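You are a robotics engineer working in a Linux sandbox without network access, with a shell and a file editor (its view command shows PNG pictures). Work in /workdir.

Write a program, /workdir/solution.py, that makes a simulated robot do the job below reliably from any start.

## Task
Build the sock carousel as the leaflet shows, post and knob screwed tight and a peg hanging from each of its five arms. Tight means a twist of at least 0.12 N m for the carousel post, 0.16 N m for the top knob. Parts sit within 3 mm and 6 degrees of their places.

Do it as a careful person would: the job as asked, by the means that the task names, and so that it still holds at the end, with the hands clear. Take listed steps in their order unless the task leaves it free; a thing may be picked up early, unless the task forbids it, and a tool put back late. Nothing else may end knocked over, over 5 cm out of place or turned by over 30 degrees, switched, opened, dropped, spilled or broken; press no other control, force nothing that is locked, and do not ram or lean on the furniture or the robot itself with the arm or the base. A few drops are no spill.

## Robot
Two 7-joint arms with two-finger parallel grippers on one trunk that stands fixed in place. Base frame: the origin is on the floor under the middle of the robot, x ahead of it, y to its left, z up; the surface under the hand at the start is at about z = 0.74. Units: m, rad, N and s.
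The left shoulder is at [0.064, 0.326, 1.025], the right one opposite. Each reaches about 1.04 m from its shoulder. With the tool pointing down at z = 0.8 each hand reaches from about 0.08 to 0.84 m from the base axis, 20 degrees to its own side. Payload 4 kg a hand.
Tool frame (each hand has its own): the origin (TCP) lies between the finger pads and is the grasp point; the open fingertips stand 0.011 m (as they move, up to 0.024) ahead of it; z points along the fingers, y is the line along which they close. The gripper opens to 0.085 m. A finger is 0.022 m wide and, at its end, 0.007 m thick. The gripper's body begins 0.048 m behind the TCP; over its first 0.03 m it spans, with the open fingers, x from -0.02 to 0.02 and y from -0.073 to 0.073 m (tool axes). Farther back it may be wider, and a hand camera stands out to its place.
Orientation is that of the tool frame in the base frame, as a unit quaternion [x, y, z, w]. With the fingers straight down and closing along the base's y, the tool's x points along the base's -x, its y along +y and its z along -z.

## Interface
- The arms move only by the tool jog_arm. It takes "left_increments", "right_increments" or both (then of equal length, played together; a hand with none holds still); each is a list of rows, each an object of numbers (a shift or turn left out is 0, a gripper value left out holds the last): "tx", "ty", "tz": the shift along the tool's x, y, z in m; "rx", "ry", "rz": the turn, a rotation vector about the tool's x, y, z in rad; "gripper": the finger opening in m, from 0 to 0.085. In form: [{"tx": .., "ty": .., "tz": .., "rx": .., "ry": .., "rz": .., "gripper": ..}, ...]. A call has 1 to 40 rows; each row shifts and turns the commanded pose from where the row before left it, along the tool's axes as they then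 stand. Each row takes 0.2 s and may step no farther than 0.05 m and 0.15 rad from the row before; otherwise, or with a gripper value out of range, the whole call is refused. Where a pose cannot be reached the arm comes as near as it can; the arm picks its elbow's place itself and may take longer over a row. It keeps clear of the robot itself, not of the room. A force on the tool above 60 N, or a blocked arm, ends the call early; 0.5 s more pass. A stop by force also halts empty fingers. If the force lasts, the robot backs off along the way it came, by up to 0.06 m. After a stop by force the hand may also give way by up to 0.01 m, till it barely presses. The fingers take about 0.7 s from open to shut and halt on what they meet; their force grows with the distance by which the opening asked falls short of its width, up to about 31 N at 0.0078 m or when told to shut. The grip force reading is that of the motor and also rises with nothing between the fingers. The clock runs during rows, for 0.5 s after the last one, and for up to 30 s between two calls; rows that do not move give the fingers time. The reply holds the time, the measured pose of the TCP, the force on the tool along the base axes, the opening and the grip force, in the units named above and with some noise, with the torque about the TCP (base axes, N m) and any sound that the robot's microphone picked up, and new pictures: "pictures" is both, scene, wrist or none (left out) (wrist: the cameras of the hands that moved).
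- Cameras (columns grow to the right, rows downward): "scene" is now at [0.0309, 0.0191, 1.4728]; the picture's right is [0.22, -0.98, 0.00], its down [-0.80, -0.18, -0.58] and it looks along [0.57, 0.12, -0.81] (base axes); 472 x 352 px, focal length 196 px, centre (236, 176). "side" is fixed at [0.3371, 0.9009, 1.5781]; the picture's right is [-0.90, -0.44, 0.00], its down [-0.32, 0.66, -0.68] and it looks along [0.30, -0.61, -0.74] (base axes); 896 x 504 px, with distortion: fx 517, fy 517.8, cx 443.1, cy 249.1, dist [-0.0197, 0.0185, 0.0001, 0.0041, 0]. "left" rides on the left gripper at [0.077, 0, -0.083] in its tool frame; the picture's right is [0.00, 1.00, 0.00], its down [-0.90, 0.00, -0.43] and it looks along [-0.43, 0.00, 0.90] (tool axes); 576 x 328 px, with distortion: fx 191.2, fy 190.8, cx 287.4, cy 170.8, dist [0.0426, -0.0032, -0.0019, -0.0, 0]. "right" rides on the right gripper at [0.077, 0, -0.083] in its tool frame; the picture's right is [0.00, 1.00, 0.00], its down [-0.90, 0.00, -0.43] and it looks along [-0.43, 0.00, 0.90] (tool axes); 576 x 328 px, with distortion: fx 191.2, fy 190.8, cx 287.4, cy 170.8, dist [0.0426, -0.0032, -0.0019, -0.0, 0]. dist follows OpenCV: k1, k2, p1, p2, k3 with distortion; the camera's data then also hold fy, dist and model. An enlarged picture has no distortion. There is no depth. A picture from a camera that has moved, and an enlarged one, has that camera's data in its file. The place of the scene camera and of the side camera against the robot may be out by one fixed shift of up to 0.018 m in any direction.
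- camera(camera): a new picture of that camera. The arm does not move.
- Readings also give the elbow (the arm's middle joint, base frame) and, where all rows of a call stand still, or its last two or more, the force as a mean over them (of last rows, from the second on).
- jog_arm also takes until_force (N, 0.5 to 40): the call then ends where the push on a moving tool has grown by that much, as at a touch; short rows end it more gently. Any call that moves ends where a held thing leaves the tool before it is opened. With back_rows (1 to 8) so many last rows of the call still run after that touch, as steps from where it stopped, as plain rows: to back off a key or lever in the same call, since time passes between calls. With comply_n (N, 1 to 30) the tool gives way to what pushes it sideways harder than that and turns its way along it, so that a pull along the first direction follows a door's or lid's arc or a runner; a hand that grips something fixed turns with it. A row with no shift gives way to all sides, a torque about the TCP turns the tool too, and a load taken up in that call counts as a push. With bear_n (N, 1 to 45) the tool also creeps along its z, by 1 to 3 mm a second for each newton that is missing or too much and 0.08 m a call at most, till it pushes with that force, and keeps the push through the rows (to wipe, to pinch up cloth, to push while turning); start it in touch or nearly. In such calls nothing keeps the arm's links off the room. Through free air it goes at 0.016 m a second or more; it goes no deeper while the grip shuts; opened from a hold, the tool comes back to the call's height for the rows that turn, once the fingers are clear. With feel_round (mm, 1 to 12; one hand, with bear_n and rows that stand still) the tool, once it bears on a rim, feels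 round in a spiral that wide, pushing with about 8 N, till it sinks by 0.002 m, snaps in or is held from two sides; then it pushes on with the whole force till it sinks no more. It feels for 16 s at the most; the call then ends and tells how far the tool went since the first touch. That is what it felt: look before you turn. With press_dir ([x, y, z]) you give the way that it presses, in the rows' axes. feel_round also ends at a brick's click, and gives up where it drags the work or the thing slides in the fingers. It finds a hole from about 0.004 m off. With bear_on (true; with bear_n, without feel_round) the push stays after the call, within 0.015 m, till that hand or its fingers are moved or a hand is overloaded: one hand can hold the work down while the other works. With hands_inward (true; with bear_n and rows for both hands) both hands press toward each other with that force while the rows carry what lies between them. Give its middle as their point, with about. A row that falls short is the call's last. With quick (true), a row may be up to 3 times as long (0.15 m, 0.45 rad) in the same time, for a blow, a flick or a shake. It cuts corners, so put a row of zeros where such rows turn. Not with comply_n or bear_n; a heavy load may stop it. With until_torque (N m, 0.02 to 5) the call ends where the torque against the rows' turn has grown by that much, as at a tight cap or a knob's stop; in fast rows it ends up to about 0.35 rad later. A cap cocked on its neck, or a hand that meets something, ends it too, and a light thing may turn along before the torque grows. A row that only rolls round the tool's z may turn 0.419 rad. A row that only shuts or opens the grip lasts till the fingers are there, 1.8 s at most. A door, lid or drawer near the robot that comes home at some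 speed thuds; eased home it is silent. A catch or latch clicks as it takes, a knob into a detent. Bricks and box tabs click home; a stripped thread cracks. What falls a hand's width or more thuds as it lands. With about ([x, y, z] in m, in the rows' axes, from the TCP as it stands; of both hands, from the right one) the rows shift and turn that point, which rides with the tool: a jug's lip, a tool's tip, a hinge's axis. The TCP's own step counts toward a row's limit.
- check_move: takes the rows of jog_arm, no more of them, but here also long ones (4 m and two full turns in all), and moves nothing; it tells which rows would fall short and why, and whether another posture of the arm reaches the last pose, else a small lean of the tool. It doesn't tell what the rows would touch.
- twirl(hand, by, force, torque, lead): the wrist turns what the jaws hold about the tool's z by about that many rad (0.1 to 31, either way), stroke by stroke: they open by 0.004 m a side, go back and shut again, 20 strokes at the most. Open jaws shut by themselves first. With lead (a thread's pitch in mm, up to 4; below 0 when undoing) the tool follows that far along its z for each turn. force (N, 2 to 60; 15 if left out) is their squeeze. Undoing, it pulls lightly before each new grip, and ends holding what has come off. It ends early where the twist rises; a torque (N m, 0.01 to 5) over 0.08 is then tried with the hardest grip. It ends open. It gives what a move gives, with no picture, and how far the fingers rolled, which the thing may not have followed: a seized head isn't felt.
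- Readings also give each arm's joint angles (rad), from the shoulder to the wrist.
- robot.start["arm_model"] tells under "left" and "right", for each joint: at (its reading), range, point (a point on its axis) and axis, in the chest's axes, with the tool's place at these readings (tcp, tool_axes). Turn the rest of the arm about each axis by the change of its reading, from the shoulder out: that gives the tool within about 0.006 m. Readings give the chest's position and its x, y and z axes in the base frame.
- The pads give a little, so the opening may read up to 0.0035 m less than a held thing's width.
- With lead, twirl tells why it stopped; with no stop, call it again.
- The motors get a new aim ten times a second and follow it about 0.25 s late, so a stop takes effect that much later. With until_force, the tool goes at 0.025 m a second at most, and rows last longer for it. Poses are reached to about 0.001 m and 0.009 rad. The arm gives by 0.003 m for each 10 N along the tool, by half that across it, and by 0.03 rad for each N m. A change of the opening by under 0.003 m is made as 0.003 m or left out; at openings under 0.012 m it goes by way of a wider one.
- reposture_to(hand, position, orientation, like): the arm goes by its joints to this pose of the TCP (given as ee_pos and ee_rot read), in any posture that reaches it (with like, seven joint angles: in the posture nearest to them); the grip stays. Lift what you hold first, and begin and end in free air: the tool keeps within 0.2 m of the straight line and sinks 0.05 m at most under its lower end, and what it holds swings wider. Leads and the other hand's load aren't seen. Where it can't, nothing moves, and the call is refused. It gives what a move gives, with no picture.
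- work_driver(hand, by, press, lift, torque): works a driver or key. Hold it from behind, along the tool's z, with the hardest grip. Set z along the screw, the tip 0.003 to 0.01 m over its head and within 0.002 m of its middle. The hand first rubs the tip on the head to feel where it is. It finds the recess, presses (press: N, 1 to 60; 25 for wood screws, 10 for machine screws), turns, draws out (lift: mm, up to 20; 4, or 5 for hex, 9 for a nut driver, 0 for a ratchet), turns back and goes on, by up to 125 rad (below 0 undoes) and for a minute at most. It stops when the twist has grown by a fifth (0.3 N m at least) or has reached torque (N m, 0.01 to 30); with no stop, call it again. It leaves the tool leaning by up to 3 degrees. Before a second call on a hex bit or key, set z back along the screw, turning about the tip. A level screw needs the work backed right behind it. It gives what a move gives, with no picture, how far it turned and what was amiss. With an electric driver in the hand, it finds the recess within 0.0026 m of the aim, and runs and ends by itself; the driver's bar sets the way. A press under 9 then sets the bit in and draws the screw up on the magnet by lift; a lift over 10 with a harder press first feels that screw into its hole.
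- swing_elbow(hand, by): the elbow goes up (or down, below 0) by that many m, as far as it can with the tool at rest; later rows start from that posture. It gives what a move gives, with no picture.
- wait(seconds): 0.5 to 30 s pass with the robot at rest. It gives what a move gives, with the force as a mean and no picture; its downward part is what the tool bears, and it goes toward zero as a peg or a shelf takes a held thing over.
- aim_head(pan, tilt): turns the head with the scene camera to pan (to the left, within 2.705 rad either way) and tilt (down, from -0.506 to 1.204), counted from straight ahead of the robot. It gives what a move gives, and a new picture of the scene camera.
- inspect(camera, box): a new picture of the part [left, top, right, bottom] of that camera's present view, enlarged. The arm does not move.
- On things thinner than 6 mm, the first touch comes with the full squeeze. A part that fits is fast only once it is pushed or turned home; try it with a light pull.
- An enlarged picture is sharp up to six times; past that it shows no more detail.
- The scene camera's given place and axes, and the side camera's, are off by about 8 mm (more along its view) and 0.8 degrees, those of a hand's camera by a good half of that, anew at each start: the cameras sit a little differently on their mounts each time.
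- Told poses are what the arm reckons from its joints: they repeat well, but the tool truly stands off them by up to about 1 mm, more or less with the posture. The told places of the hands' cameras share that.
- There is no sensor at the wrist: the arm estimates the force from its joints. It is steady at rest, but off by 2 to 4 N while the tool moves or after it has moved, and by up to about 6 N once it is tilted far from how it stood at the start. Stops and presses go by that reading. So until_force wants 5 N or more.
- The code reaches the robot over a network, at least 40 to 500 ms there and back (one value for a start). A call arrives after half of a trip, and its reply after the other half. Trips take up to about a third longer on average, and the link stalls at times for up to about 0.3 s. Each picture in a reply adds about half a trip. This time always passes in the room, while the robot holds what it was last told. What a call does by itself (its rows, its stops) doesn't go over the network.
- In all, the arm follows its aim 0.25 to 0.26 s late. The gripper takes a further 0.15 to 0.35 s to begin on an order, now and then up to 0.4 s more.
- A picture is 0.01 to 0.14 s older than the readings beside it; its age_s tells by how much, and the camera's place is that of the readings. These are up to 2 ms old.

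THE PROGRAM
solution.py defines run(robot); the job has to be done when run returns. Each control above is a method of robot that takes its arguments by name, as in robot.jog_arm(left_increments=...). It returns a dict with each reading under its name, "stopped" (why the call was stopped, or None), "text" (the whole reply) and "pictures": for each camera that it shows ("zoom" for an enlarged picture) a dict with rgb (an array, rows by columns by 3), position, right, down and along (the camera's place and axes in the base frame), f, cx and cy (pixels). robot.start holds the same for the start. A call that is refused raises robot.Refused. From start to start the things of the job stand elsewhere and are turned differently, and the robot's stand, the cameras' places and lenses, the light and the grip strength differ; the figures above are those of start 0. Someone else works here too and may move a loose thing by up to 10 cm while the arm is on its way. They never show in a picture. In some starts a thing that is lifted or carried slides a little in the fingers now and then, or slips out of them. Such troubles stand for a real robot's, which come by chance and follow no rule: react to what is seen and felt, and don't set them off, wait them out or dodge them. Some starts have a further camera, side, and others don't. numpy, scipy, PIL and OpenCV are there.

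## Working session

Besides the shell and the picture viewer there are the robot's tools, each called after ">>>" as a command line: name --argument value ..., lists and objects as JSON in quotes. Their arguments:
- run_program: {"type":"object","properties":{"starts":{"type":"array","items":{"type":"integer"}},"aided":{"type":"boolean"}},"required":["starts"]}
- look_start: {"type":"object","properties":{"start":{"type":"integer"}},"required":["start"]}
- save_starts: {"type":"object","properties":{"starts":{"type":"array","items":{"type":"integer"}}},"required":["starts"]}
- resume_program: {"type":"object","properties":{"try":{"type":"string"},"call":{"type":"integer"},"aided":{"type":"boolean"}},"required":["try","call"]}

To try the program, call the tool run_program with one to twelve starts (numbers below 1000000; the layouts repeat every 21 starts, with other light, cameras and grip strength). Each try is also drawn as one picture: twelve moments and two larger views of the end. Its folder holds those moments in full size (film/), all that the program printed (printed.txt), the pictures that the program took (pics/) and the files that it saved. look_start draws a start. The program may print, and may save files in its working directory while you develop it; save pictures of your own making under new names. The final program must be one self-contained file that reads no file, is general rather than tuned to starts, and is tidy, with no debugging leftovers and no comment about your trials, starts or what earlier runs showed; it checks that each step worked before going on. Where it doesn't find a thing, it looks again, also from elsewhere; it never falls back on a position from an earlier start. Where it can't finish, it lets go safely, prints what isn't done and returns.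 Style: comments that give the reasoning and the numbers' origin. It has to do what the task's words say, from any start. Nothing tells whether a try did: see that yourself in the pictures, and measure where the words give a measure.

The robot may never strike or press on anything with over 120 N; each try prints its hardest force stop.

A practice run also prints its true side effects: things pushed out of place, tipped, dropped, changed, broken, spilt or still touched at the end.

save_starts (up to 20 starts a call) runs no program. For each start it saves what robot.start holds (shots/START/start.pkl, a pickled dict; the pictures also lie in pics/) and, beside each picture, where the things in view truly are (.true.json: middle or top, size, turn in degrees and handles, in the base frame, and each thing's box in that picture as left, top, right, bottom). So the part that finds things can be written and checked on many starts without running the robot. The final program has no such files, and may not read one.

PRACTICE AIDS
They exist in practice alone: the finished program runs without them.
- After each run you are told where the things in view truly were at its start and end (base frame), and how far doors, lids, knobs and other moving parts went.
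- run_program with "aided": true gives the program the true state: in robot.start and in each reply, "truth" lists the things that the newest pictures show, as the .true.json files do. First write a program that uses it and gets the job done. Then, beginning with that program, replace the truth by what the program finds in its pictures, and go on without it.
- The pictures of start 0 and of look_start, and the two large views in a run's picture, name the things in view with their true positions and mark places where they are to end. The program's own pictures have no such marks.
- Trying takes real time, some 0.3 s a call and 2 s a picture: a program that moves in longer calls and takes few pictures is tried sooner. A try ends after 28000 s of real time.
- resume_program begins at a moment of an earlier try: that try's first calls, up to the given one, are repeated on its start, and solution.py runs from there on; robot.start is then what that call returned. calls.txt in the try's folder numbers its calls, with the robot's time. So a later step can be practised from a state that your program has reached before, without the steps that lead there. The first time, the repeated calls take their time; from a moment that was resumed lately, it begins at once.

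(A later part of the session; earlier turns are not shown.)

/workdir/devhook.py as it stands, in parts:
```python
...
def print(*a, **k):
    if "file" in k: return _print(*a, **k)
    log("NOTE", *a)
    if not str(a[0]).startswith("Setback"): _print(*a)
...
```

```bash
cd /workdir && cat src/30_vision.py
```

```text
# ---------------------------------------------------------------- seeing
# Things are first found by matching their silhouettes in a plan view, then measured by sliding the
# edges of their models onto the edges in the picture.

CELL = 2 * MM  # pixel size of the plan view
PLAN_HEIGHT = TABLE + 0.012  # about the middle of a lying part
PLAN_CORNER, PLAN_SIZE = np.array([0.2, -0.66]), (430, 700)  # the table within the robot's reach


def ramp(value, zero, one):
    return np.clip((value - zero) / (one - zero), 0, 1).astype(np.float32)


def disc_kernel(radius):
    return cv2.getStructuringElement(cv2.MORPH_ELLIPSE, (2 * radius + 1, 2 * radius + 1))


def grown(mask, pixels):
    return cv2.dilate(mask, disc_kernel(pixels))


def sample(image, uv):
    return cv2.remap(image, uv.astype(np.float32), None, cv2.INTER_LINEAR, borderMode=cv2.BORDER_REPLICATE)


def edge_field(image, full):
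    """Edge strength (1 from a gradient of `full` on) as a vector at twice the edge's angle.

    Doubling the angle makes dark-to-light and light-to-dark edges alike, and the product of two
    such fields rewards parallel edges while clutter cancels out.
    """
    g = np.atleast_3d(cv2.Scharr(image, cv2.CV_32F, 1, 0) + 1j * cv2.Scharr(image, cv2.CV_32F, 0, 1)) / 32
    doubled = (g * g).mean(axis=2)
    strength = np.sqrt(np.abs(doubled)) + 1e-9
    doubled *= np.minimum(strength / full, 1) / strength ** 2
    return np.dstack([doubled.real, doubled.imag]).astype(np.float32)


class Camera:
    """A pinhole camera; size is rows by columns."""

    def __init__(self, pose, f, centre, size):
        self.pose, self.f, self.centre, self.size = pose, f, np.array(centre, float), size

    def project(self, points):
        local = self.pose.inv()(points)
        return self.f * local[..., :2] / np.maximum(local[..., 2:], 1e-3) + self.centre

    def on_plane(self, uv, z):
        ray = np.concatenate([(uv - self.centre) / self.f, np.ones_like(uv[..., :1])], axis=-1) @ self.pose.R.T
        return self.pose.p + ray * (z - self.pose.p[2]) / np.minimum(ray[..., 2:], -1e-3)

    def pixel(self, point):
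        """The size of a pixel at that point."""
        return max(self.pose.inv()(point)[2], 0.02) / self.f

    def shows(self, uv, border=3):
        return ((uv >= border) & (uv < np.array(self.size[::-1]) - border)).all(axis=-1)

    def cropped(self, low, high):
        return Camera(self.pose, self.f, self.centre - low, tuple(np.subtract(high, low)[::-1]))

    def silhouette(self, solids, holes, pose):
        """What these solids cover in the picture. With holes None, their bores count as covered too."""
        def filled(*outlines):
            image = np.zeros(np.multiply(self.size, 2), np.uint8)
            for points in outlines:
                uv = np.clip(2 * self.project(pose(points)) + 0.5, -1e5, 1e5)
                cv2.fillConvexPoly(image, cv2.convexHull(np.round(uv * 8).astype(np.int32)), 1, shift=3)
            return image

        bored = [s for s in solids if holes is not None and getattr(s, "bore", 0)]
        image = filled(*[s.hull for s in solids if s not in bored])
        for s in bored:
            through = [filled(circle_marks(centre, s.bore)[0]) for centre, _ in s.rims]
            image |= filled(s.hull) & ~(through[0] & through[1])
        if holes:
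            eye = pose.inv()(self.pose.p)
            image &= ~filled(*[points for points, facing in holes if (eye - points[0]) @ facing > 0])
        return cv2.resize(image.astype(np.float32), self.size[::-1], interpolation=cv2.INTER_AREA)


class View:
    """An enlarged, and so undistorted, picture of a hand's camera."""

    def __init__(self, picture, hand):
        self.hand, self.f, self.centre = hand, picture["f"], (picture["cx"], picture["cy"])
        # The picture's axes are given more finely than the tool's quaternion.
        self.tool = Pose(hand.pose.p, picture_pose(picture).R @ hand.mount.R.T)
        self.front = gripper_shapes(round(hand.opening / MM))[0]
        self.held = [hand.held] if hand.load else []
        # In logarithms a colour cast or a change of exposure is a mere offset.
        self.log = cv2.GaussianBlur(np.log(picture["rgb"].astype(np.float32) + 15), (0, 0), 0.7)

    @property
    def camera(self):
        return Camera(self.tool @ self.hand.lens, self.f, self.centre, self.log.shape[:2])

    def edges(self, shape, pose, hiders=()):
        """The model's edge points and directions (in its own frame) that this picture can show."""
        camera = self.camera
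        P, T = shape.contours(pose.inv()(camera.pose.p))
        seen = camera.shows(camera.project(pose(P)))
        for other, where in [(self.front, self.tool)] + [(t.shape, t.pose) for t in hiders]:
            if seen.any():
                margin = 0.3 * MM if other is self.front else -0.3 * MM
                seen[seen] = ~other.hides((where.inv() @ pose)(P[seen]), where.inv()(camera.pose.p), margin)
        return P[seen], T[seen]

    def hidden(self, thing, behind):
        """Whether a good part of a thing lies behind another."""
        back = behind.pose.inv()
        return behind.shape.hides(back(thing.skin), back(self.camera.pose.p), 0).mean() > 0.3

    def seek_edges(self, P, T, reach):
        """For world points on model edges: pixels, edge normals, pixels to the picture's edge, its strength."""
        camera = self.camera
        uv = camera.project(P)
        along = unit(camera.project(P + 1e-4 * T) - uv)
        normal = along[:, ::-1] * [1, -1]
        t = np.arange(-reach - 2, reach + 2.01, 0.5)
        profile = np.mean([sample(self.log, (uv + k * along)[:, None] + t[:, None] * normal[:, None])
                           for k in (-2, -1, 0, 1, 2)], axis=0)
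        g = np.linalg.norm(ndimage.gaussian_filter1d(profile, 1.4, axis=1, order=1), axis=2) * 2
        peak = (g[:, 1:-1] >= g[:, 2:]) & (g[:, 1:-1] >= g[:, :-2]) & (np.abs(t[1:-1]) <= reach)
        # A near edge is preferred to a strong one.
        merit = peak * np.sqrt(g[:, 1:-1]) * np.exp(-0.5 * (t[1:-1] / (0.6 * reach)) ** 2)
        i, k = np.arange(len(uv)), merit.argmax(axis=1) + 1
        a, b, c = g[i, k - 1], g[i, k], g[i, k + 1]
        offset = t[k] + 0.5 * np.clip(0.5 * (a - c) / np.minimum(a - 2 * b + c, -1e-9), -0.5, 0.5)
        return uv, normal, offset, ramp(b, 0.012, 0.04) * peak.any(axis=1)


def picture_pose(picture):
    axes = np.column_stack([picture["right"], picture["down"], picture["along"]])
    return Pose(picture["position"], Rotation.from_matrix(axes).as_matrix())


class Fit(namedtuple("Fit", "pose support count")):
    """Where a model ended up, the share of its visible edge points that lie on an edge there, and their number."""

    @property
    def evidence(self):
        # Among clutter, about three points in ten find an edge by chance.
        return (self.support - 0.3) * self.count


def fit(views, shape, pose, spread, axes=np.eye(3), reach=3 * MM, hiders=()):
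    """Moves a model until its edges lie on those of the pictures.

    spread is how far it may be off: shifts in mm and turns in degrees, along and about `axes`.
    """
    sigma = np.maximum(np.r_[np.multiply(spread[:3], MM), np.radians(spread[3:])], 1e-6)
    guess, x, support = pose, np.zeros(6), np.zeros(0)
    for step, share in enumerate((1, 0.7, 0.45, 0.3, 0.15, 0, 0)):
        if step in (0, 3):
            edges = [view.edges(shape, pose, hiders) for view in views]
        rows, misses, weights, scales, near = [], [], [], [], []
        for view, (P, T) in zip(views, edges):
            if len(P) < 5:
                continue
            camera, P, pivot = view.camera, pose(P), pose(shape.middle)
            pixel = camera.pixel(P.mean(axis=0))
            pixels = max(share * reach / pixel, 2.5)
            uv, normal, offset, strength = view.seek_edges(P, T @ pose.R.T, pixels)
            moves = [a + 0 * P for a in axes.T] + [np.cross(a, P - pivot) for a in axes.T]
            rows.append(np.column_stack([((camera.project(P + 1e-5 * m) - uv) * normal).sum(axis=1) / 1e-5
                                         for m in moves]) * pixel)
            misses.append(offset * pixel)
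            weights.append(strength)
            scales.append(np.full(len(P), max(pixels / 3.5, 0.7) * pixel))
            near.append(strength * (np.abs(offset) < max(1.2, 0.35 * MM / pixel)))
        if not rows:
            return Fit(guess, 0.0, 0)
        J, miss, weight, scale, support = map(np.concatenate, (rows, misses, weights, scales, near))
        dx = np.zeros(6)
        for _ in range(6):
            # Neighbouring points err together, so each counts as if it were four times as uncertain.
            w = weight / (1 + ((miss - J @ dx) / scale) ** 2) ** 2 / (4 * np.maximum(scale, 0.15 * MM)) ** 2
            dx = np.linalg.solve(J.T @ (J * w[:, None]) + np.diag(sigma ** -2), J.T @ (w * miss) - x / sigma ** 2)
        x += dx
        pose = guess.turned(turn(axes @ x[3:]), guess(shape.middle)).shifted(axes @ x[:3])
    return Fit(pose, float(support.mean()), len(support))


def search(view, shape, pose, spread, axes=np.eye(3), hiders=()):
    """Like fit, for a model that may be far off: tries poses in ever narrower clouds first."""
    camera, random = view.camera, np.random.default_rng(0)
    P, T = view.edges(shape, pose, hiders)
    if len(P) < 12:
        return Fit(pose, 0.0, 0)
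    every = max(1, len(P) // 120)
    P, T, pivot = pose(P[::every]), T[::every] @ pose.R.T, pose(shape.middle)
    pixel = camera.pixel(P.mean(axis=0))
    field = edge_field(view.log, 0.04)
    span = np.r_[np.multiply(spread[:3], MM), np.radians(spread[3:])]
    best, tries = np.zeros((1, 6)), 720 if max(spread) < 7 else 3600
    for share, blur in ((1, 1.2 * MM), (0.25, 0.6 * MM), (0.08, 0.3 * MM)):
        x = np.vstack([best, np.repeat(best, tries // len(best), axis=0)
                       + share * span * random.uniform(-1, 1, (tries, 6))])
        R = turn(x[:, 3:] @ axes.T).transpose(0, 2, 1)
        points = (P - pivot) @ R + pivot + (x[:, :3] @ axes.T)[:, None]
        uv = camera.project(points)
        a, b = np.moveaxis(unit(camera.project(points + 1e-4 * T @ R) - uv), -1, 0)
        seen = sample(cv2.GaussianBlur(field, (0, 0), max(blur / pixel, 0.7)), uv)
        score = ((seen[..., 0] * (b * b - a * a) - seen[..., 1] * 2 * a * b) * camera.shows(uv)).mean(axis=1)
        best = x[np.argsort(-score)[:24]]
    pose = pose.turned(turn(axes @ best[0, 3:]), pivot).shifted(axes @ best[0, :3])
    return fit([view], shape, pose, spread, axes, 1 * MM, hiders)


class Plan:
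    """A view redrawn as from straight above, with a map for each colour."""

    def __init__(self, view, hiders=()):
        self.view, eye = view, view.camera
        # The picture's columns run along the base's y and its rows along x.
        above = Pose(eye.pose.p, [[0, 1, 0], [1, 0, 0], [0, 0, -1]])
        self.camera = Camera(above, (above.p[2] - PLAN_HEIGHT) / CELL, (above.p[:2] - PLAN_CORNER)[::-1] / CELL,
                             PLAN_SIZE)
        grid = np.dstack(np.meshgrid(np.arange(PLAN_SIZE[1]), np.arange(PLAN_SIZE[0]))).astype(float)
        uv = eye.project(self.camera.on_plane(grid, PLAN_HEIGHT))
        self.pixel = eye.pixel(eye.on_plane(np.array(eye.size[::-1]) / 2, PLAN_HEIGHT))
        self.log = sample(cv2.GaussianBlur(view.log, (0, 0), max(0.3 * CELL / self.pixel, 0.3)), uv)
        self.seen = eye.shows(uv, 1) * (1 - sample(grown(eye.silhouette(view.front.solids, None, view.tool), 4), uv))
        self.seen = self.seen.astype(np.float32)
        for thing in hiders:
            self.hide(thing)

        # Against the grey table, which fills most of any picture, log(R/G) is about 0.55 for the orange
        # plastic, 0.23 for the wood and -0.8 for the teal; log(B/G) is -0.55, -0.37 and 0.
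        table = np.median(self.log[self.seen > 0.5], axis=0) if self.seen.max() > 0.5 else np.zeros(3)
        tint = self.log - table.astype(np.float32)
        red, blue, self.light = tint[..., 0] - tint[..., 1], tint[..., 2] - tint[..., 1], tint.mean(axis=2)
        self.grey = ramp(np.hypot(red, blue), 0.2, 0.12)
        orange = ramp(red + 0.5 * blue, 0.09, 0.17)
        teal = ramp(red, -0.16, -0.3)
        # The hub's sockets are teal too, but far darker than its top.
        teal *= ramp(self.light - grown(np.where(teal > 0.5, self.light, -9), 6), -0.7, -0.4)
        # White is what stands out from the bare table around it.
        bare = self.grey * self.seen * (self.light > -0.55) + np.float32(1e-6)
        filled = cv2.blur(self.light * bare, (31, 31)) / cv2.blur(bare, (31, 31))
        filled = np.where(bare > 0.5, self.light, filled)
        level = cv2.medianBlur(np.uint8(np.clip(filled * 100 + 128, 0, 255)), 31) / np.float32(100) - 1.28
        white = ramp(self.light - level, 0.06, 0.22) * self.grey
        # Bare metal is as grey as the table but for a highlight, which may lie off its middle.
        self.maps = {"orange": orange, "teal": teal, "white": white, "metal": grown(white, 3),
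                     "wood": ramp(blue, -0.1, -0.2) * (1 - orange) * ramp(red, 0.02, 0.08),
                     "dark": ramp(self.light, -0.15, -0.35) * self.grey}
        self.covered = grown(np.maximum(np.maximum(orange, teal), white), 1)

    def open_to(self, colour):
        """Where a thing of that colour would show: parts may lie on the wood and hide it."""
        return self.seen * (1 - self.covered) if colour == "wood" else self.seen

    def hide(self, thing):
        self.seen *= 1 - grown(self.camera.silhouette(thing.shape.solids, None, thing.pose), 2)

    def window(self, thing):
        """A small window round a thing: its top left corner, the silhouette, the coloured part, and a ring outside."""
        uv = self.camera.project(thing.pose(thing.shape.hull))
        low, high = np.floor(uv.min(axis=0)).astype(int) - 9, np.ceil(uv.max(axis=0)).astype(int) + 9
        camera = self.camera.cropped(low, high)
        whole = camera.silhouette(thing.shape.solids, thing.shape.holes, thing.pose)
        if thing.kind is POST:
            return low, whole, camera.silhouette([HIGHLIGHT], (), thing.pose), grown(whole, 8) - grown(whole, 4)
        inside = whole
        if thing.kind is ARM:
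            # Only its upper face is brighter than the table: where it overlaps itself, raised.
            inside = np.minimum(whole, camera.silhouette(thing.shape.solids, (), thing.pose.shifted(10 * MM * UP)))
        return low, whole, inside, grown(whole, 3) - grown(whole, 1)

    @staticmethod
    def patch(image, low, size):
        return cv2.warpAffine(image, np.array([[1.0, 0, -low[0]], [0, 1, -low[1]]]), size[::-1])

    def agreement(self, thing):
        """The share of a thing that is in view, how much of that has its colour, and how much around it."""
        low, whole, inside, around = self.window(thing)
        seen, usable, colour = [self.patch(image, low, whole.shape) for image in (
            self.seen, self.open_to(thing.kind.colour), self.maps[thing.kind.colour])]

        def share(region):
            return (region * usable * colour).sum() / ((region * usable).sum() + 1e-6)

        in_view, coloured = (inside * seen).sum() / inside.sum(), share(inside)
        if thing.kind is ARM:
            # A bright streak is no arm without the ring.
            ring_only = self.camera.cropped(low, low + whole.shape[::-1]).silhouette(ARM.shape.solids[1:2], (), thing.pose)
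            coloured = np.sqrt(coloured * share(inside * ring_only))
        return in_view, coloured, share(around)

    def matches(self, kind, rest, low, high, yaws, scorer):
        """For each heading, the best score and place of a silhouette whose middle lies in that box."""
        spot = self.camera.on_plane((low + high) / 2, PLAN_HEIGHT)
        for yaw in yaws:
            thing = Thing.lying(kind, rest, spot, yaw)
            corner, *templates = self.window(thing)
            size = tuple(np.add(templates[0].shape, (high - low)[::-1]))

            def correlate(image, template, corner=corner - (high - low) // 2, size=size):
                return cv2.matchTemplate(self.patch(image, corner, size), template, cv2.TM_CCORR)

            scores = scorer(correlate, *templates)
            shift = (np.array(np.unravel_index(scores.argmax(), scores.shape)) - ((high - low) // 2)[::-1]) * CELL
            # What stands higher than the plan's plane moves less than its image there.
            shift *= (self.camera.pose.p[2] - thing.middle[2]) / (self.camera.pose.p[2] - PLAN_HEIGHT)
            yield scores.max(), Thing.lying(kind, rest, spot[:2] + shift, yaw)

    def best_match(self, *arguments):
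        return max(self.matches(*arguments), key=lambda match: match[0])

    def rematch(self, thing, yaws, scorer):
        """A silhouette changes with its place in the picture, so a match from a wide box is made again."""
        middle = self.camera.project(thing.middle).astype(int)
        return self.best_match(thing.kind, thing.rest, middle - 12, middle + 12, yaws, scorer)

    def find_coloured(self, colour, choices):
        """Explains the patches of one colour one after the other; yields the plausible readings of each."""
        left = self.maps[colour] * self.open_to(colour)
        vote = (2 * self.maps[colour] - 1) * self.open_to(colour)

        def scorer(correlate, whole, inside, around):
            return correlate(vote, inside) - 0.5 * correlate(left, around)

        areas = [self.window(Thing.lying(kind, rest, self.camera.pose.p, 0))[1].sum() for kind, rest in choices]
        patches = grown(np.uint8(left > 0.5), 7 if colour == "wood" else 2)
        count, labels, boxes, _ = cv2.connectedComponentsWithStats(patches)
        for label in range(1, count):
            low, high = boxes[label, :2], boxes[label, :2] + boxes[label, 2:4]
            # Up to five parts of a kind may touch; a patch far larger than that is the wooden floor.
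            for _ in range(6):
                if not 0.45 * min(areas) < left[labels == label].sum() < 6 * max(areas):
                    break
                readings = [self.best_match(kind, rest, low, high, kind.headings(rest), scorer) for kind, rest in choices]
                best, thing = max(readings, key=lambda match: match[0])
                if best < 0.2 * min(areas):
                    break
                yield [t for gain, t in readings if gain > 0.6 * best and np.linalg.norm(t.middle - thing.middle) < 0.03]
                spent = grown(self.camera.silhouette(thing.shape.solids, thing.shape.holes, thing.pose), 1)
                left *= 1 - spent
                vote -= spent * np.maximum(vote, 0)

    def extent(self):
        rows, columns = np.nonzero(self.seen > 0.5)
        return np.array([columns.min(), rows.min()]), np.array([columns.max(), rows.max()])

    def find_grey(self, kind, rest, count):
        """The likeliest places of a thing without a colour of its own, by its outline and its brightness."""
        field = edge_field(self.log, 0.05) * (1 - grown(1 - self.seen * self.grey, 2))[..., None]
        vote = self.maps[kind.colour] * self.seen

        def scorer(correlate, whole, inside, around):
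            outline = edge_field(cv2.GaussianBlur(whole, (0, 0), 0.7), 0.4)
            return (correlate(field, outline) / np.abs(outline).sum()
                    + correlate(vote, inside / inside.sum() - around / around.sum()))

        yaws, found = kind.headings(rest), []
        matches = sorted(zip(self.matches(kind, rest, *self.extent(), yaws, scorer), yaws), key=lambda m: -m[0][0])
        for (score, thing), yaw in matches:
            if len(found) < count and score > 0.6 and all(
                    np.linalg.norm(thing.pose.p - other.pose.p) > 0.04 for other in found):
                found.append(self.rematch(thing, yaw + np.radians([-2, 0, 2]), scorer)[1])
        return found

    def find_leaflet(self):
        """The leaflet's lower hem: a long strip that is brighter than the table before and beside it."""
        def slopes(image):
            return np.dstack([cv2.Scharr(image, cv2.CV_32F, dx, 1 - dx) / 32 for dx in (0, 1)])

        field = np.clip(slopes(self.light), -0.15, 0.15) * (1 - grown(1 - self.seen, 2))[..., None]

        def scorer(correlate, whole, inside, around):
            rim = slopes(cv2.GaussianBlur(whole, (0, 0), 1.5))
            # The strip's top edge is no edge of the leaflet.
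            rim[..., 0] = np.maximum(rim[..., 0], 0)
            return correlate(field, rim)

        # It is set up to face the robot.
        yaws = np.radians(np.arange(-45, 46, 3))
        score, hem = self.rematch(self.best_match(HEM, "upright", *self.extent(), yaws, scorer)[1], yaws, scorer)
        return Thing(LEAFLET, hem.pose, "upright", score)


def fit_lens(mount, sightings, guess):
    """The camera's place on the tool, from where one point was seen (camera frame) at several tool poses.

    Also gives that point, and by how much each sighting misses it across the line of sight.
    """
    # The mount is off by some millimetres and half a degree; the point's height over the table is known.
    sigma = np.array([6 * MM] * 3 + [0.006] * 3 + [30 * MM, 30 * MM, 0.7 * MM])

    def solution(x):
        lens, point = mount @ Pose(x[:3], turn(x[3:6])), guess + x[6:]
        errors = np.array([least_turn(seen, UP) @ ((tool @ lens).inv()(point) - seen) for tool, seen in sightings])
        return lens, point, errors

    def residuals(x):
        # Across the line of sight the arm's own error counts most; along it, the error of the apparent size.
        return np.r_[(solution(x * sigma)[2] / [0.3 * MM, 0.3 * MM, 2 * MM]).ravel(), x]

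    x = least_squares(residuals, np.zeros(9)).x
    lens, point, errors = solution(least_squares(residuals, x, loss="cauchy", f_scale=2).x * sigma)
    return lens, point, np.linalg.norm(errors[:, :2], axis=1)
```

```bash
cd /workdir && cat > pics.py <<'E'
import sys,glob,cv2,numpy as np
run='runs/'+sys.argv[1]; ims=[]
S=int(sys.argv[2])
for n in sys.argv[3:]:
    f=glob.glob(f'{run}/pics/*{int(n):03d}_*.png'); f=[x for x in f if int(x.split('/')[-1].split('_')[0])==int(n)]
    if not f: continue
    im=cv2.imread(f[0]); im=cv2.resize(im,(S,int(S*im.shape[0]/im.shape[1])),interpolation=cv2.INTER_AREA)
    c=np.zeros((S,S,3),np.uint8); c[:min(S,im.shape[0])]=im[:S]; cv2.putText(c,n,(5,20),0,0.6,(0,255,255),2); ims.append(c)
cols=min(len(ims),1500//S)
while len(ims)%cols: ims.append(np.zeros((S,S,3),np.uint8))
cv2.imwrite('v/a.png',np.vstack([np.hstack(ims[i:i+cols]) for i in range(0,len(ims),cols)]))
E
ls runs/026_start100/pics | grep png | sed 's/_zoom.png//' | tr '\n' ' ' | cut -c1-900; echo; grep inspect runs/026_start100/calls.txt | awk '{print $1}' | tr '\n' ' ' | cut -c1-900
```

```text
000_left.png 000_right.png 000_scene.png 000_side.png 006 008 011 014 017 019 022 024 027 030 032 035 037 039 043 047 052 054 057 060 062 065 067 069 072 077 086 096 103 114 122 131 138 147 149 152 160 162 166 174 184 193 203 211 212 227 231 239 240 247 251 258 259 267 271 278 279 287 291 297 298 306 309 316 317 325 329 337 338 346 349 356 357 364 368 378 386 394 395 413 416 423 424 432 436 444 445 452 457 464 465 473 477 486 487 494 498 509 510 518 520 522 525 529 532 535 537 539 542 544 546 549 551 553 557 559 561 564 566 568 571 573 575 578 580 582 585 587 589 592 594 596 599 601 603 607 609 611 614 616 618 621 623 625 627 630 632 634 637 639 641 644 646 648 651 653 655 659 661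 663 666 668 670 672 675 677 679 682 684 686 689 691 693 696 698 700 703 705 707 711 713 715 717 720 722 724 727 729 731 734 736 738 741 743 745 748 750 752 755 757 759 761 764 766 769 772 774 776 779 781 783 78

4 6 8 11 13 15 17 19 21 23 25 27 29 31 34 37 40 42 44 46 48 50 52 54 56 60 67 76 82 91 98 106 112 119 121 123 130 132 135 142 151 159 168 175 176 189 193 200 201 208 211 218 219 226 230 237 238 245 249 255 256 263 266 273 274 281 285 293 294 301 304 311 312 319 323 332 340 348 349 364 367 374 375 382 386 394 395 402 406 413 414 422 426 434 435 442 446 455 456 463 465 467 470 474 477 480 482 484 487 489 491 494 496 498 501 503 505 508 510 512 515 517 519 522 524 526 529 531 533 536 538 540 543 545 547 550 552 554 557 559 561 564 566 568 570 573 575 577 580 582 584 587 589 591 594 596 598 601 603 605 608 610 612 614 617 619 621 624 626 628 631 633 635 638 640 642 645 647 649 652 654 656 658 661 663 665 668 670 672 675 677 679 682 684 686 689 691 693 696 698 700 702 705 707 709 712 714 716 719 721 723 726 728 730 733 735 737 740 742 744 746 749 751 753 756 758 760 763 765 767 770 772 774 77
```

```bash
cd /workdir && cat > pics.py <<'E'
import sys,glob,cv2,numpy as np
run='runs/'+sys.argv[1]; ims=[]
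S=int(sys.argv[2])
calls=[int(l.split()[0]) for l in open(run+'/calls.txt') if 'inspect' in l]
fs=sorted(glob.glob(run+'/pics/*_zoom.png'),key=lambda x:int(x.split('/')[-1].split('_')[0]))
m=dict(zip(calls,fs)); print(len(calls),len(fs))
for n in sys.argv[3:]:
    im=cv2.imread(m[int(n)]); im=cv2.resize(im,(S,int(S*im.shape[0]/im.shape[1])),interpolation=cv2.INTER_AREA)
    c=np.zeros((S,S,3),np.uint8); c[:min(S,im.shape[0])]=im[:S]; cv2.putText(c,n,(5,20),0,0.6,(0,255,255),2); ims.append(c)
cols=min(len(ims),1500//S)
while len(ims)%cols: ims.append(np.zeros((S,S,3),np.uint8))
cv2.imwrite('v/a.png',np.vstack([np.hstack(ims[i:i+cols]) for i in range(0,len(ims),cols)]))
E
python3 pics.py 026_start100 480 463 465 467 470 474 477
```

```text
236 236
```

View /workdir/v/a.png

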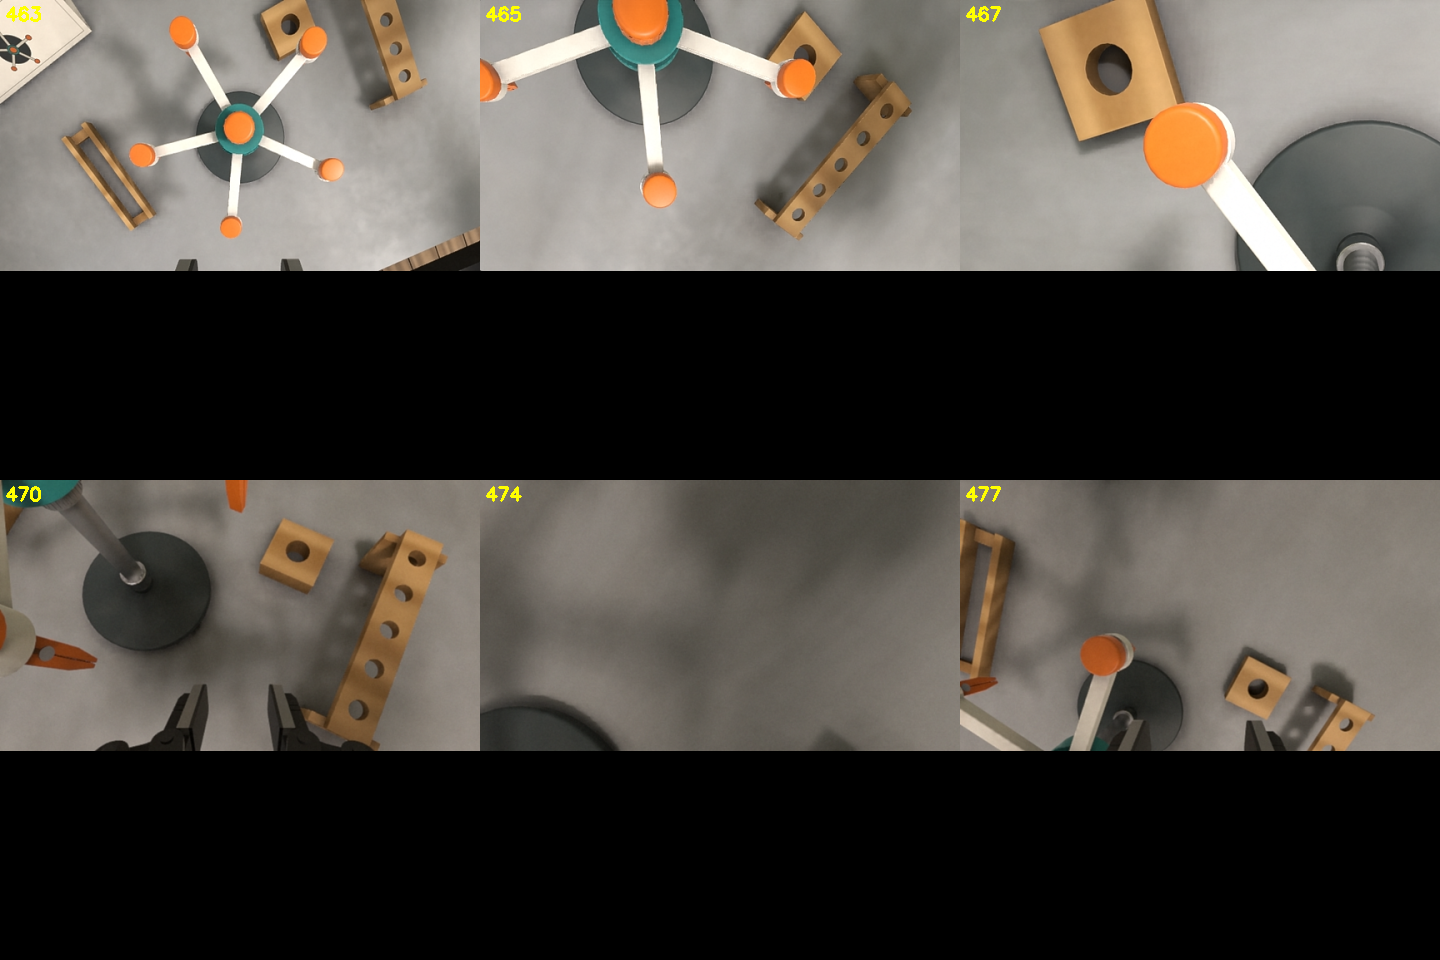

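```bash
cd /workdir && python3 - <<'E'
import glob,cv2,numpy as np
run='runs/026_start100'
calls=[int(l.split()[0]) for l in open(run+'/calls.txt') if 'inspect' in l]
fs=sorted(glob.glob(run+'/pics/*_zoom.png'),key=lambda x:int(x.split('/')[-1].split('_')[0]))
m=dict(zip(calls,fs))
for n,pts in ((467,[(225,145),(215,130),(240,160),(130,90),(300,240)]),(465,[(180,190),(315,78)]),(463,[(332,170),(313,42),(231,227),(143,155),(183,32)])):
    im=cv2.imread(m[n])[...,::-1].astype(float); s=im.shape[1]/480
    L=np.log(im+15); t=np.median(L.reshape(-1,3),axis=0)
    for x,y in pts:
        p=im[int(y*s)-2:int(y*s)+3,int(x*s)-2:int(x*s)+3].mean((0,1)); q=np.log(p+15)-t
        r,b=q[0]-q[1],q[2]-q[1]
        print(n,p.round(),'red %.2f blue %.2f orange-score %.2f'%(r,b,r+.5*b))
E
grep -n "twirl" runs/026_start106/calls.txt | tr '\n' ';'; echo; awk '$2>900 && $2<1500' runs/026_start106/calls.txt | awk '{printf "%s:%d:%s ", $1,$2,substr($4,1,4)} END{print ""}'
```

```text
467 [255. 154.  57.] red 0.41 blue -0.78 orange-score 0.02
467 [254. 153.  57.] red 0.41 blue -0.77 orange-score 0.03
467 [254. 152.  57.] red 0.42 blue -0.76 orange-score 0.04
467 [200. 151.  92.] red 0.20 blue -0.36 orange-score 0.02
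467 [255. 255. 255.] red -0.06 blue 0.08 orange-score -0.02
465 [255. 160.  91.] red 0.39 blue -0.46 orange-score 0.16
465 [255. 135.  44.] red 0.55 blue -0.90 orange-score 0.10
463 [255. 178. 114.] red 0.30 blue -0.36 orange-score 0.12
463 [255. 146.  59.] red 0.48 blue -0.74 orange-score 0.11
463 [254. 143.  61.] red 0.50 blue -0.69 orange-score 0.15
463 [255. 139.  59.] red 0.52 blue -0.70 orange-score 0.17
463 [255. 134.  44.] red 0.55 blue -0.88 orange-score 0.11
157:157 514.4 s twirl;159:159 583.6 s twirl;161:161 597.3 s twirl;1576:1576 3385.2 s twirl;1578:1578 3447.2 s twirl;1580:1580 3508.6 s twirl;1582:1582 3531.6 s twirl;
287:900:repo 288:902:jog_ 289:908:repo 290:908:insp 291:911:repo 292:913:repo 293:915:jog_ 294:917:jog_ 295:919:jog_ 296:925:repo 297:931:repo 298:931:insp 299:935:jog_ 300:936:repo 301:938:jog_ 302:939:jog_ 303:941:jog_ 304:943:jog_ 305:945:repo 306:945:insp 307:948:repo 308:950:jog_ 309:952:jog_ 310:954:jog_ 311:960:repo 312:969:repo 313:969:insp 314:970:insp 315:972:jog_ 316:973:repo 317:977:jog_ 318:978:jog_ 319:980:jog_ 320:989:repo 321:990:insp 322:992:jog_ 323:995:repo 324:997:repo 325:997:insp 326:1000:repo 327:1002:jog_ 328:1004:jog_ 329:1006:jog_ 330:1008:repo 331:1011:repo 332:1015:repo 333:1015:insp 334:1016:insp 335:1018:jog_ 336:1019:repo 337:1023:jog_ 338:1025:jog_ 339:1027:jog_ 340:1029:repo 341:1029:insp 342:1031:jog_ 343:1036:repo 344:1036:insp 345:1038:repo 346:1040:jog_ 347:1042:jog_ 348:1044:jog_ 349:1046:repo 350:1049:repo 351:1051:jog_ 352:1055:wait 353:1058:repo 354:1060:repo 355:1060:insp 356:1067:repo 357:1068:repo 358:1069:insp 359:1071:jog_ 360:1074:repo 361:1075:repo 362:1076:insp 363:1078:repo 364:1080:repo 365:1082:jog_ 366:1084:jog_ 367:1086:jog_ 368:1088:repo 369:1091:repo 370:1091:insp 371:1091:insp 372:1093:jog_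 373:1094:repo 374:1096:jog_ 375:1098:jog_ 376:1099:repo 377:1099:insp 378:1100:insp 379:1101:jog_ 380:1103:repo 381:1105:jog_ 382:1106:jog_ 383:1107:repo 384:1109:jog_ 385:1110:jog_ 386:1112:repo 387:1113:jog_ 388:1115:jog_ 389:1116:repo 390:1118:jog_ 391:1119:jog_ 392:1120:repo 393:1122:jog_ 394:1124:jog_ 395:1125:repo 396:1127:jog_ 397:1128:jog_ 398:1129:repo 399:1131:jog_ 400:1132:jog_ 401:1134:repo 402:1134:insp 403:1135:insp 404:1136:jog_ 405:1138:repo 406:1139:jog_ 407:1141:jog_ 408:1142:repo 409:1144:jog_ 410:1145:jog_ 411:1147:repo 412:1149:jog_ 413:1150:jog_ 414:1151:repo 415:1153:jog_ 416:1154:jog_ 417:1155:repo 418:1158:jog_ 419:1159:jog_ 420:1160:repo 421:1162:jog_ 422:1163:jog_ 423:1164:repo 424:1166:jog_ 425:1168:jog_ 426:1169:repo 427:1171:jog_ 428:1172:jog_ 429:1173:repo 430:1175:jog_ 431:1177:jog_ 432:1178:repo 433:1180:jog_ 434:1181:jog_ 435:1182:repo 436:1184:jog_ 437:1186:jog_ 438:1187:repo 439:1189:jog_ 440:1190:jog_ 441:1191:repo 442:1193:jog_ 443:1195:jog_ 444:1197:jog_ 445:1199:repo 446:1201:repo 447:1207:jog_ 448:1208:jog_ 449:1210:jog_ 450:1214:wait 451:1216:repo 452:1217:repo 453:1218:insp 454:1223:repo 455:1223:insp 456:1225:jog_ 457:1229:repo 458:1230:repo 459:1231:insp 460:1233:repo 461:1235:jog_ 462:1237:jog_ 463:1240:jog_ 464:1243:repo 465:1246:repo 466:1246:insp 467:1246:insp 468:1248:jog_ 469:1250:repo 470:1252:jog_ 471:1253:jog_ 472:1255:repo 473:1255:insp 474:1256:insp 475:1257:jog_ 476:1258:repo 477:1260:jog_ 478:1262:jog_ 479:1263:repo 480:1265:jog_ 481:1266:jog_ 482:1267:repo 483:1269:jog_ 484:1270:jog_ 485:1271:repo 486:1274:jog_ 487:1276:jog_ 488:1277:repo 489:1279:jog_ 490:1280:repo 491:1282:jog_ 492:1284:jog_ 493:1285:repo 494:1287:jog_ 495:1288:repo 496:1290:jog_ 497:1292:jog_ 498:1293:repo 499:1295:jog_ 500:1296:repo 501:1298:jog_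 502:1301:jog_ 503:1302:repo 504:1303:jog_ 505:1305:repo 506:1305:insp 507:1305:insp 508:1307:jog_ 509:1308:repo 510:1310:jog_ 511:1312:jog_ 512:1313:repo 513:1315:jog_ 514:1316:jog_ 515:1317:repo 516:1319:jog_ 517:1320:jog_ 518:1322:repo 519:1323:jog_ 520:1325:jog_ 521:1326:repo 522:1328:jog_ 523:1329:jog_ 524:1330:repo 525:1332:jog_ 526:1334:jog_ 527:1335:repo 528:1337:jog_ 529:1338:jog_ 530:1339:repo 531:1341:jog_ 532:1342:jog_ 533:1344:repo 534:1345:jog_ 535:1347:jog_ 536:1348:repo 537:1350:jog_ 538:1351:jog_ 539:1352:repo 540:1354:jog_ 541:1356:jog_ 542:1357:repo 543:1359:jog_ 544:1360:jog_ 545:1361:repo 546:1363:jog_ 547:1365:jog_ 548:1366:jog_ 549:1369:repo 550:1371:repo 551:1377:jog_ 552:1378:jog_ 553:1380:jog_ 554:1384:wait 555:1386:repo 556:1388:repo 557:1388:insp 558:1393:repo 559:1394:insp 560:1396:jog_ 561:1400:repo 562:1401:repo 563:1401:insp 564:1404:repo 565:1406:jog_ 566:1408:jog_ 567:1410:jog_ 568:1412:repo 569:1415:repo 570:1415:insp 571:1416:insp 572:1417:jog_ 573:1418:repo 574:1420:jog_ 575:1422:jog_ 576:1423:repo 577:1424:insp 578:1424:insp 579:1426:jog_ 580:1427:repo 581:1429:jog_ 582:1431:jog_ 583:1432:repo 584:1434:jog_ 585:1435:jog_ 586:1436:repo 587:1438:jog_ 588:1439:jog_ 589:1440:repo 590:1443:jog_ 591:1444:jog_ 592:1445:repo 593:1447:jog_ 594:1448:jog_ 595:1450:repo 596:1452:jog_ 597:1453:jog_ 598:1454:repo 599:1456:jog_ 600:1457:jog_ 601:1459:repo 602:1459:insp 603:1460:insp 604:1462:jog_ 605:1463:repo 606:1465:jog_ 607:1466:jog_ 608:1467:repo 609:1469:jog_ 610:1471:jog_ 611:1472:repo 612:1474:jog_ 613:1475:jog_ 614:1476:repo 615:1478:jog_ 616:1479:jog_ 617:1481:repo 618:1482:jog_ 619:1484:jog_ 620:1485:repo 621:1487:jog_ 622:1488:jog_ 623:1489:repo 624:1491:jog_ 625:1493:jog_ 626:1494:repo 627:1496:jog_ 628:1497:jog_ 629:1498:repo 
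```

View /workdir/runs/026_start106/film.png

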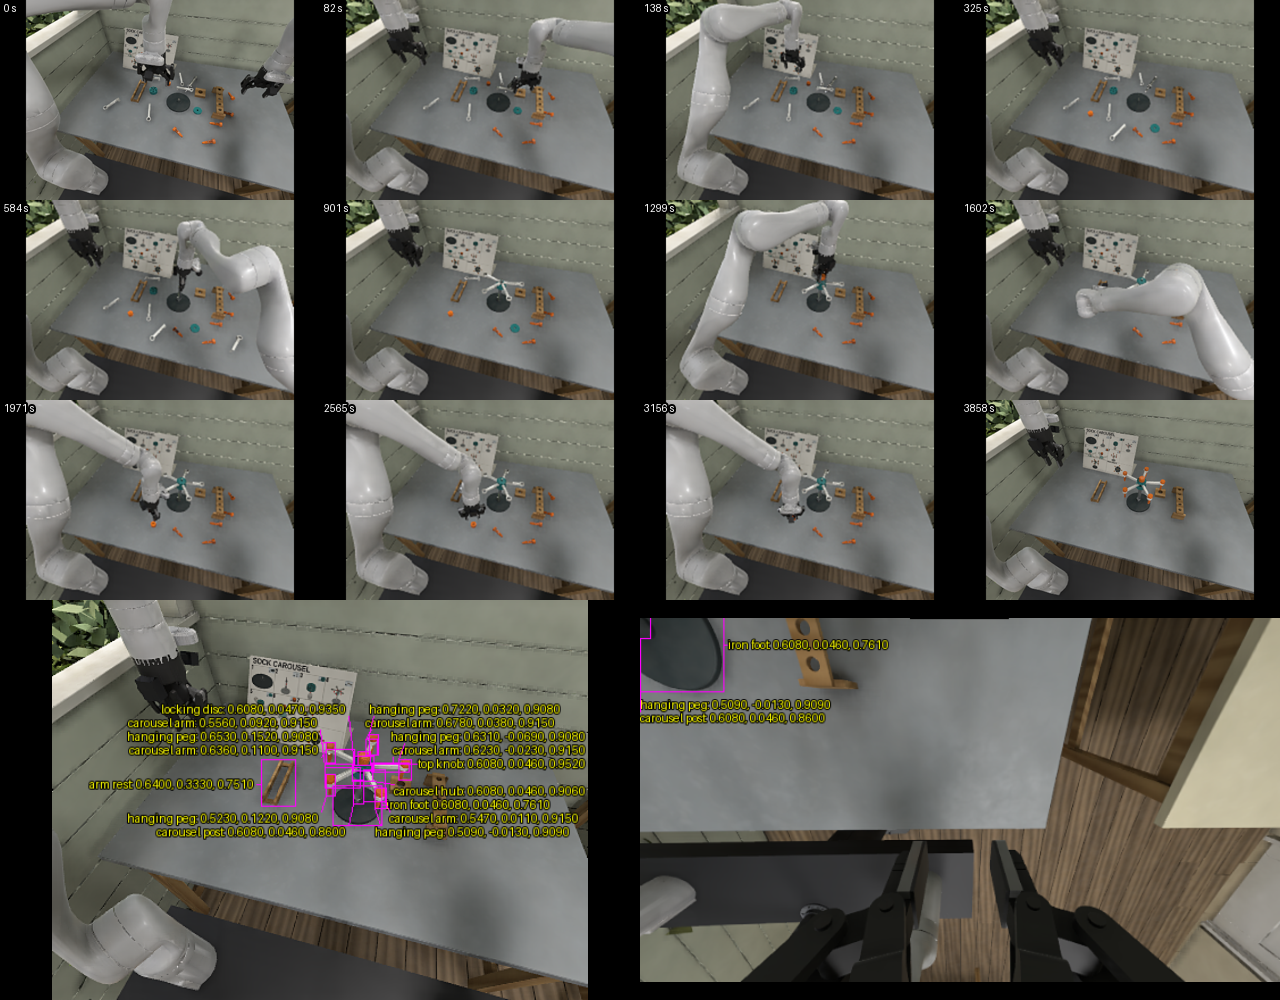

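```bash
cd /workdir && sed -i 's/c=np.zeros((S,S,3),np.uint8); c\[:min(S,im.shape\[0\])\]=im\[:S\]/c=im/; s/ims.append(np.zeros((S,S,3),np.uint8))/ims.append(0*ims[0])/' pics.py && grep inspect runs/026_start106/calls.txt | awk '$1>1380 && $1<1580 {printf "%s ",$1}'; python3 pics.py 026_start106 480 344 355 358 362 370 371 453 459 466; grep -n -B1 -A6 "^KNOB" src/20_parts.py
```

```text
1390 1391 1440 1442 1446 1451 1454 1460 1470 1477 1478 1484 1485 1509 1510 1519 1521 1525 1530 1539 1541 1545 1552 1562 1569 1570 236 236
111-
112:KNOB = Kind("knob", Shape(
113-    [Round(0, 24, 15.8, fillet=4)], marks=[ring(0, 4.7)], holes=[(ring(0, 4.5)[0], -UP)]),
114-    "orange", [rest("upright", period=0), rest("lying", tipped(90), turns=1), rest("upside down", OVER, 0, 2)],
115-    pinches_round(16, 32) + pinches_round(10, 32, 0.7))
116-
117-PEG = Kind("peg", Shape(
118-    [Round(0, 12.5, 12.8), Block((-6.1, 6.1), (-4, 4), (-40.5, 0)), Block((-3, 3), (-4, 4), (-56, -40.5))],
```

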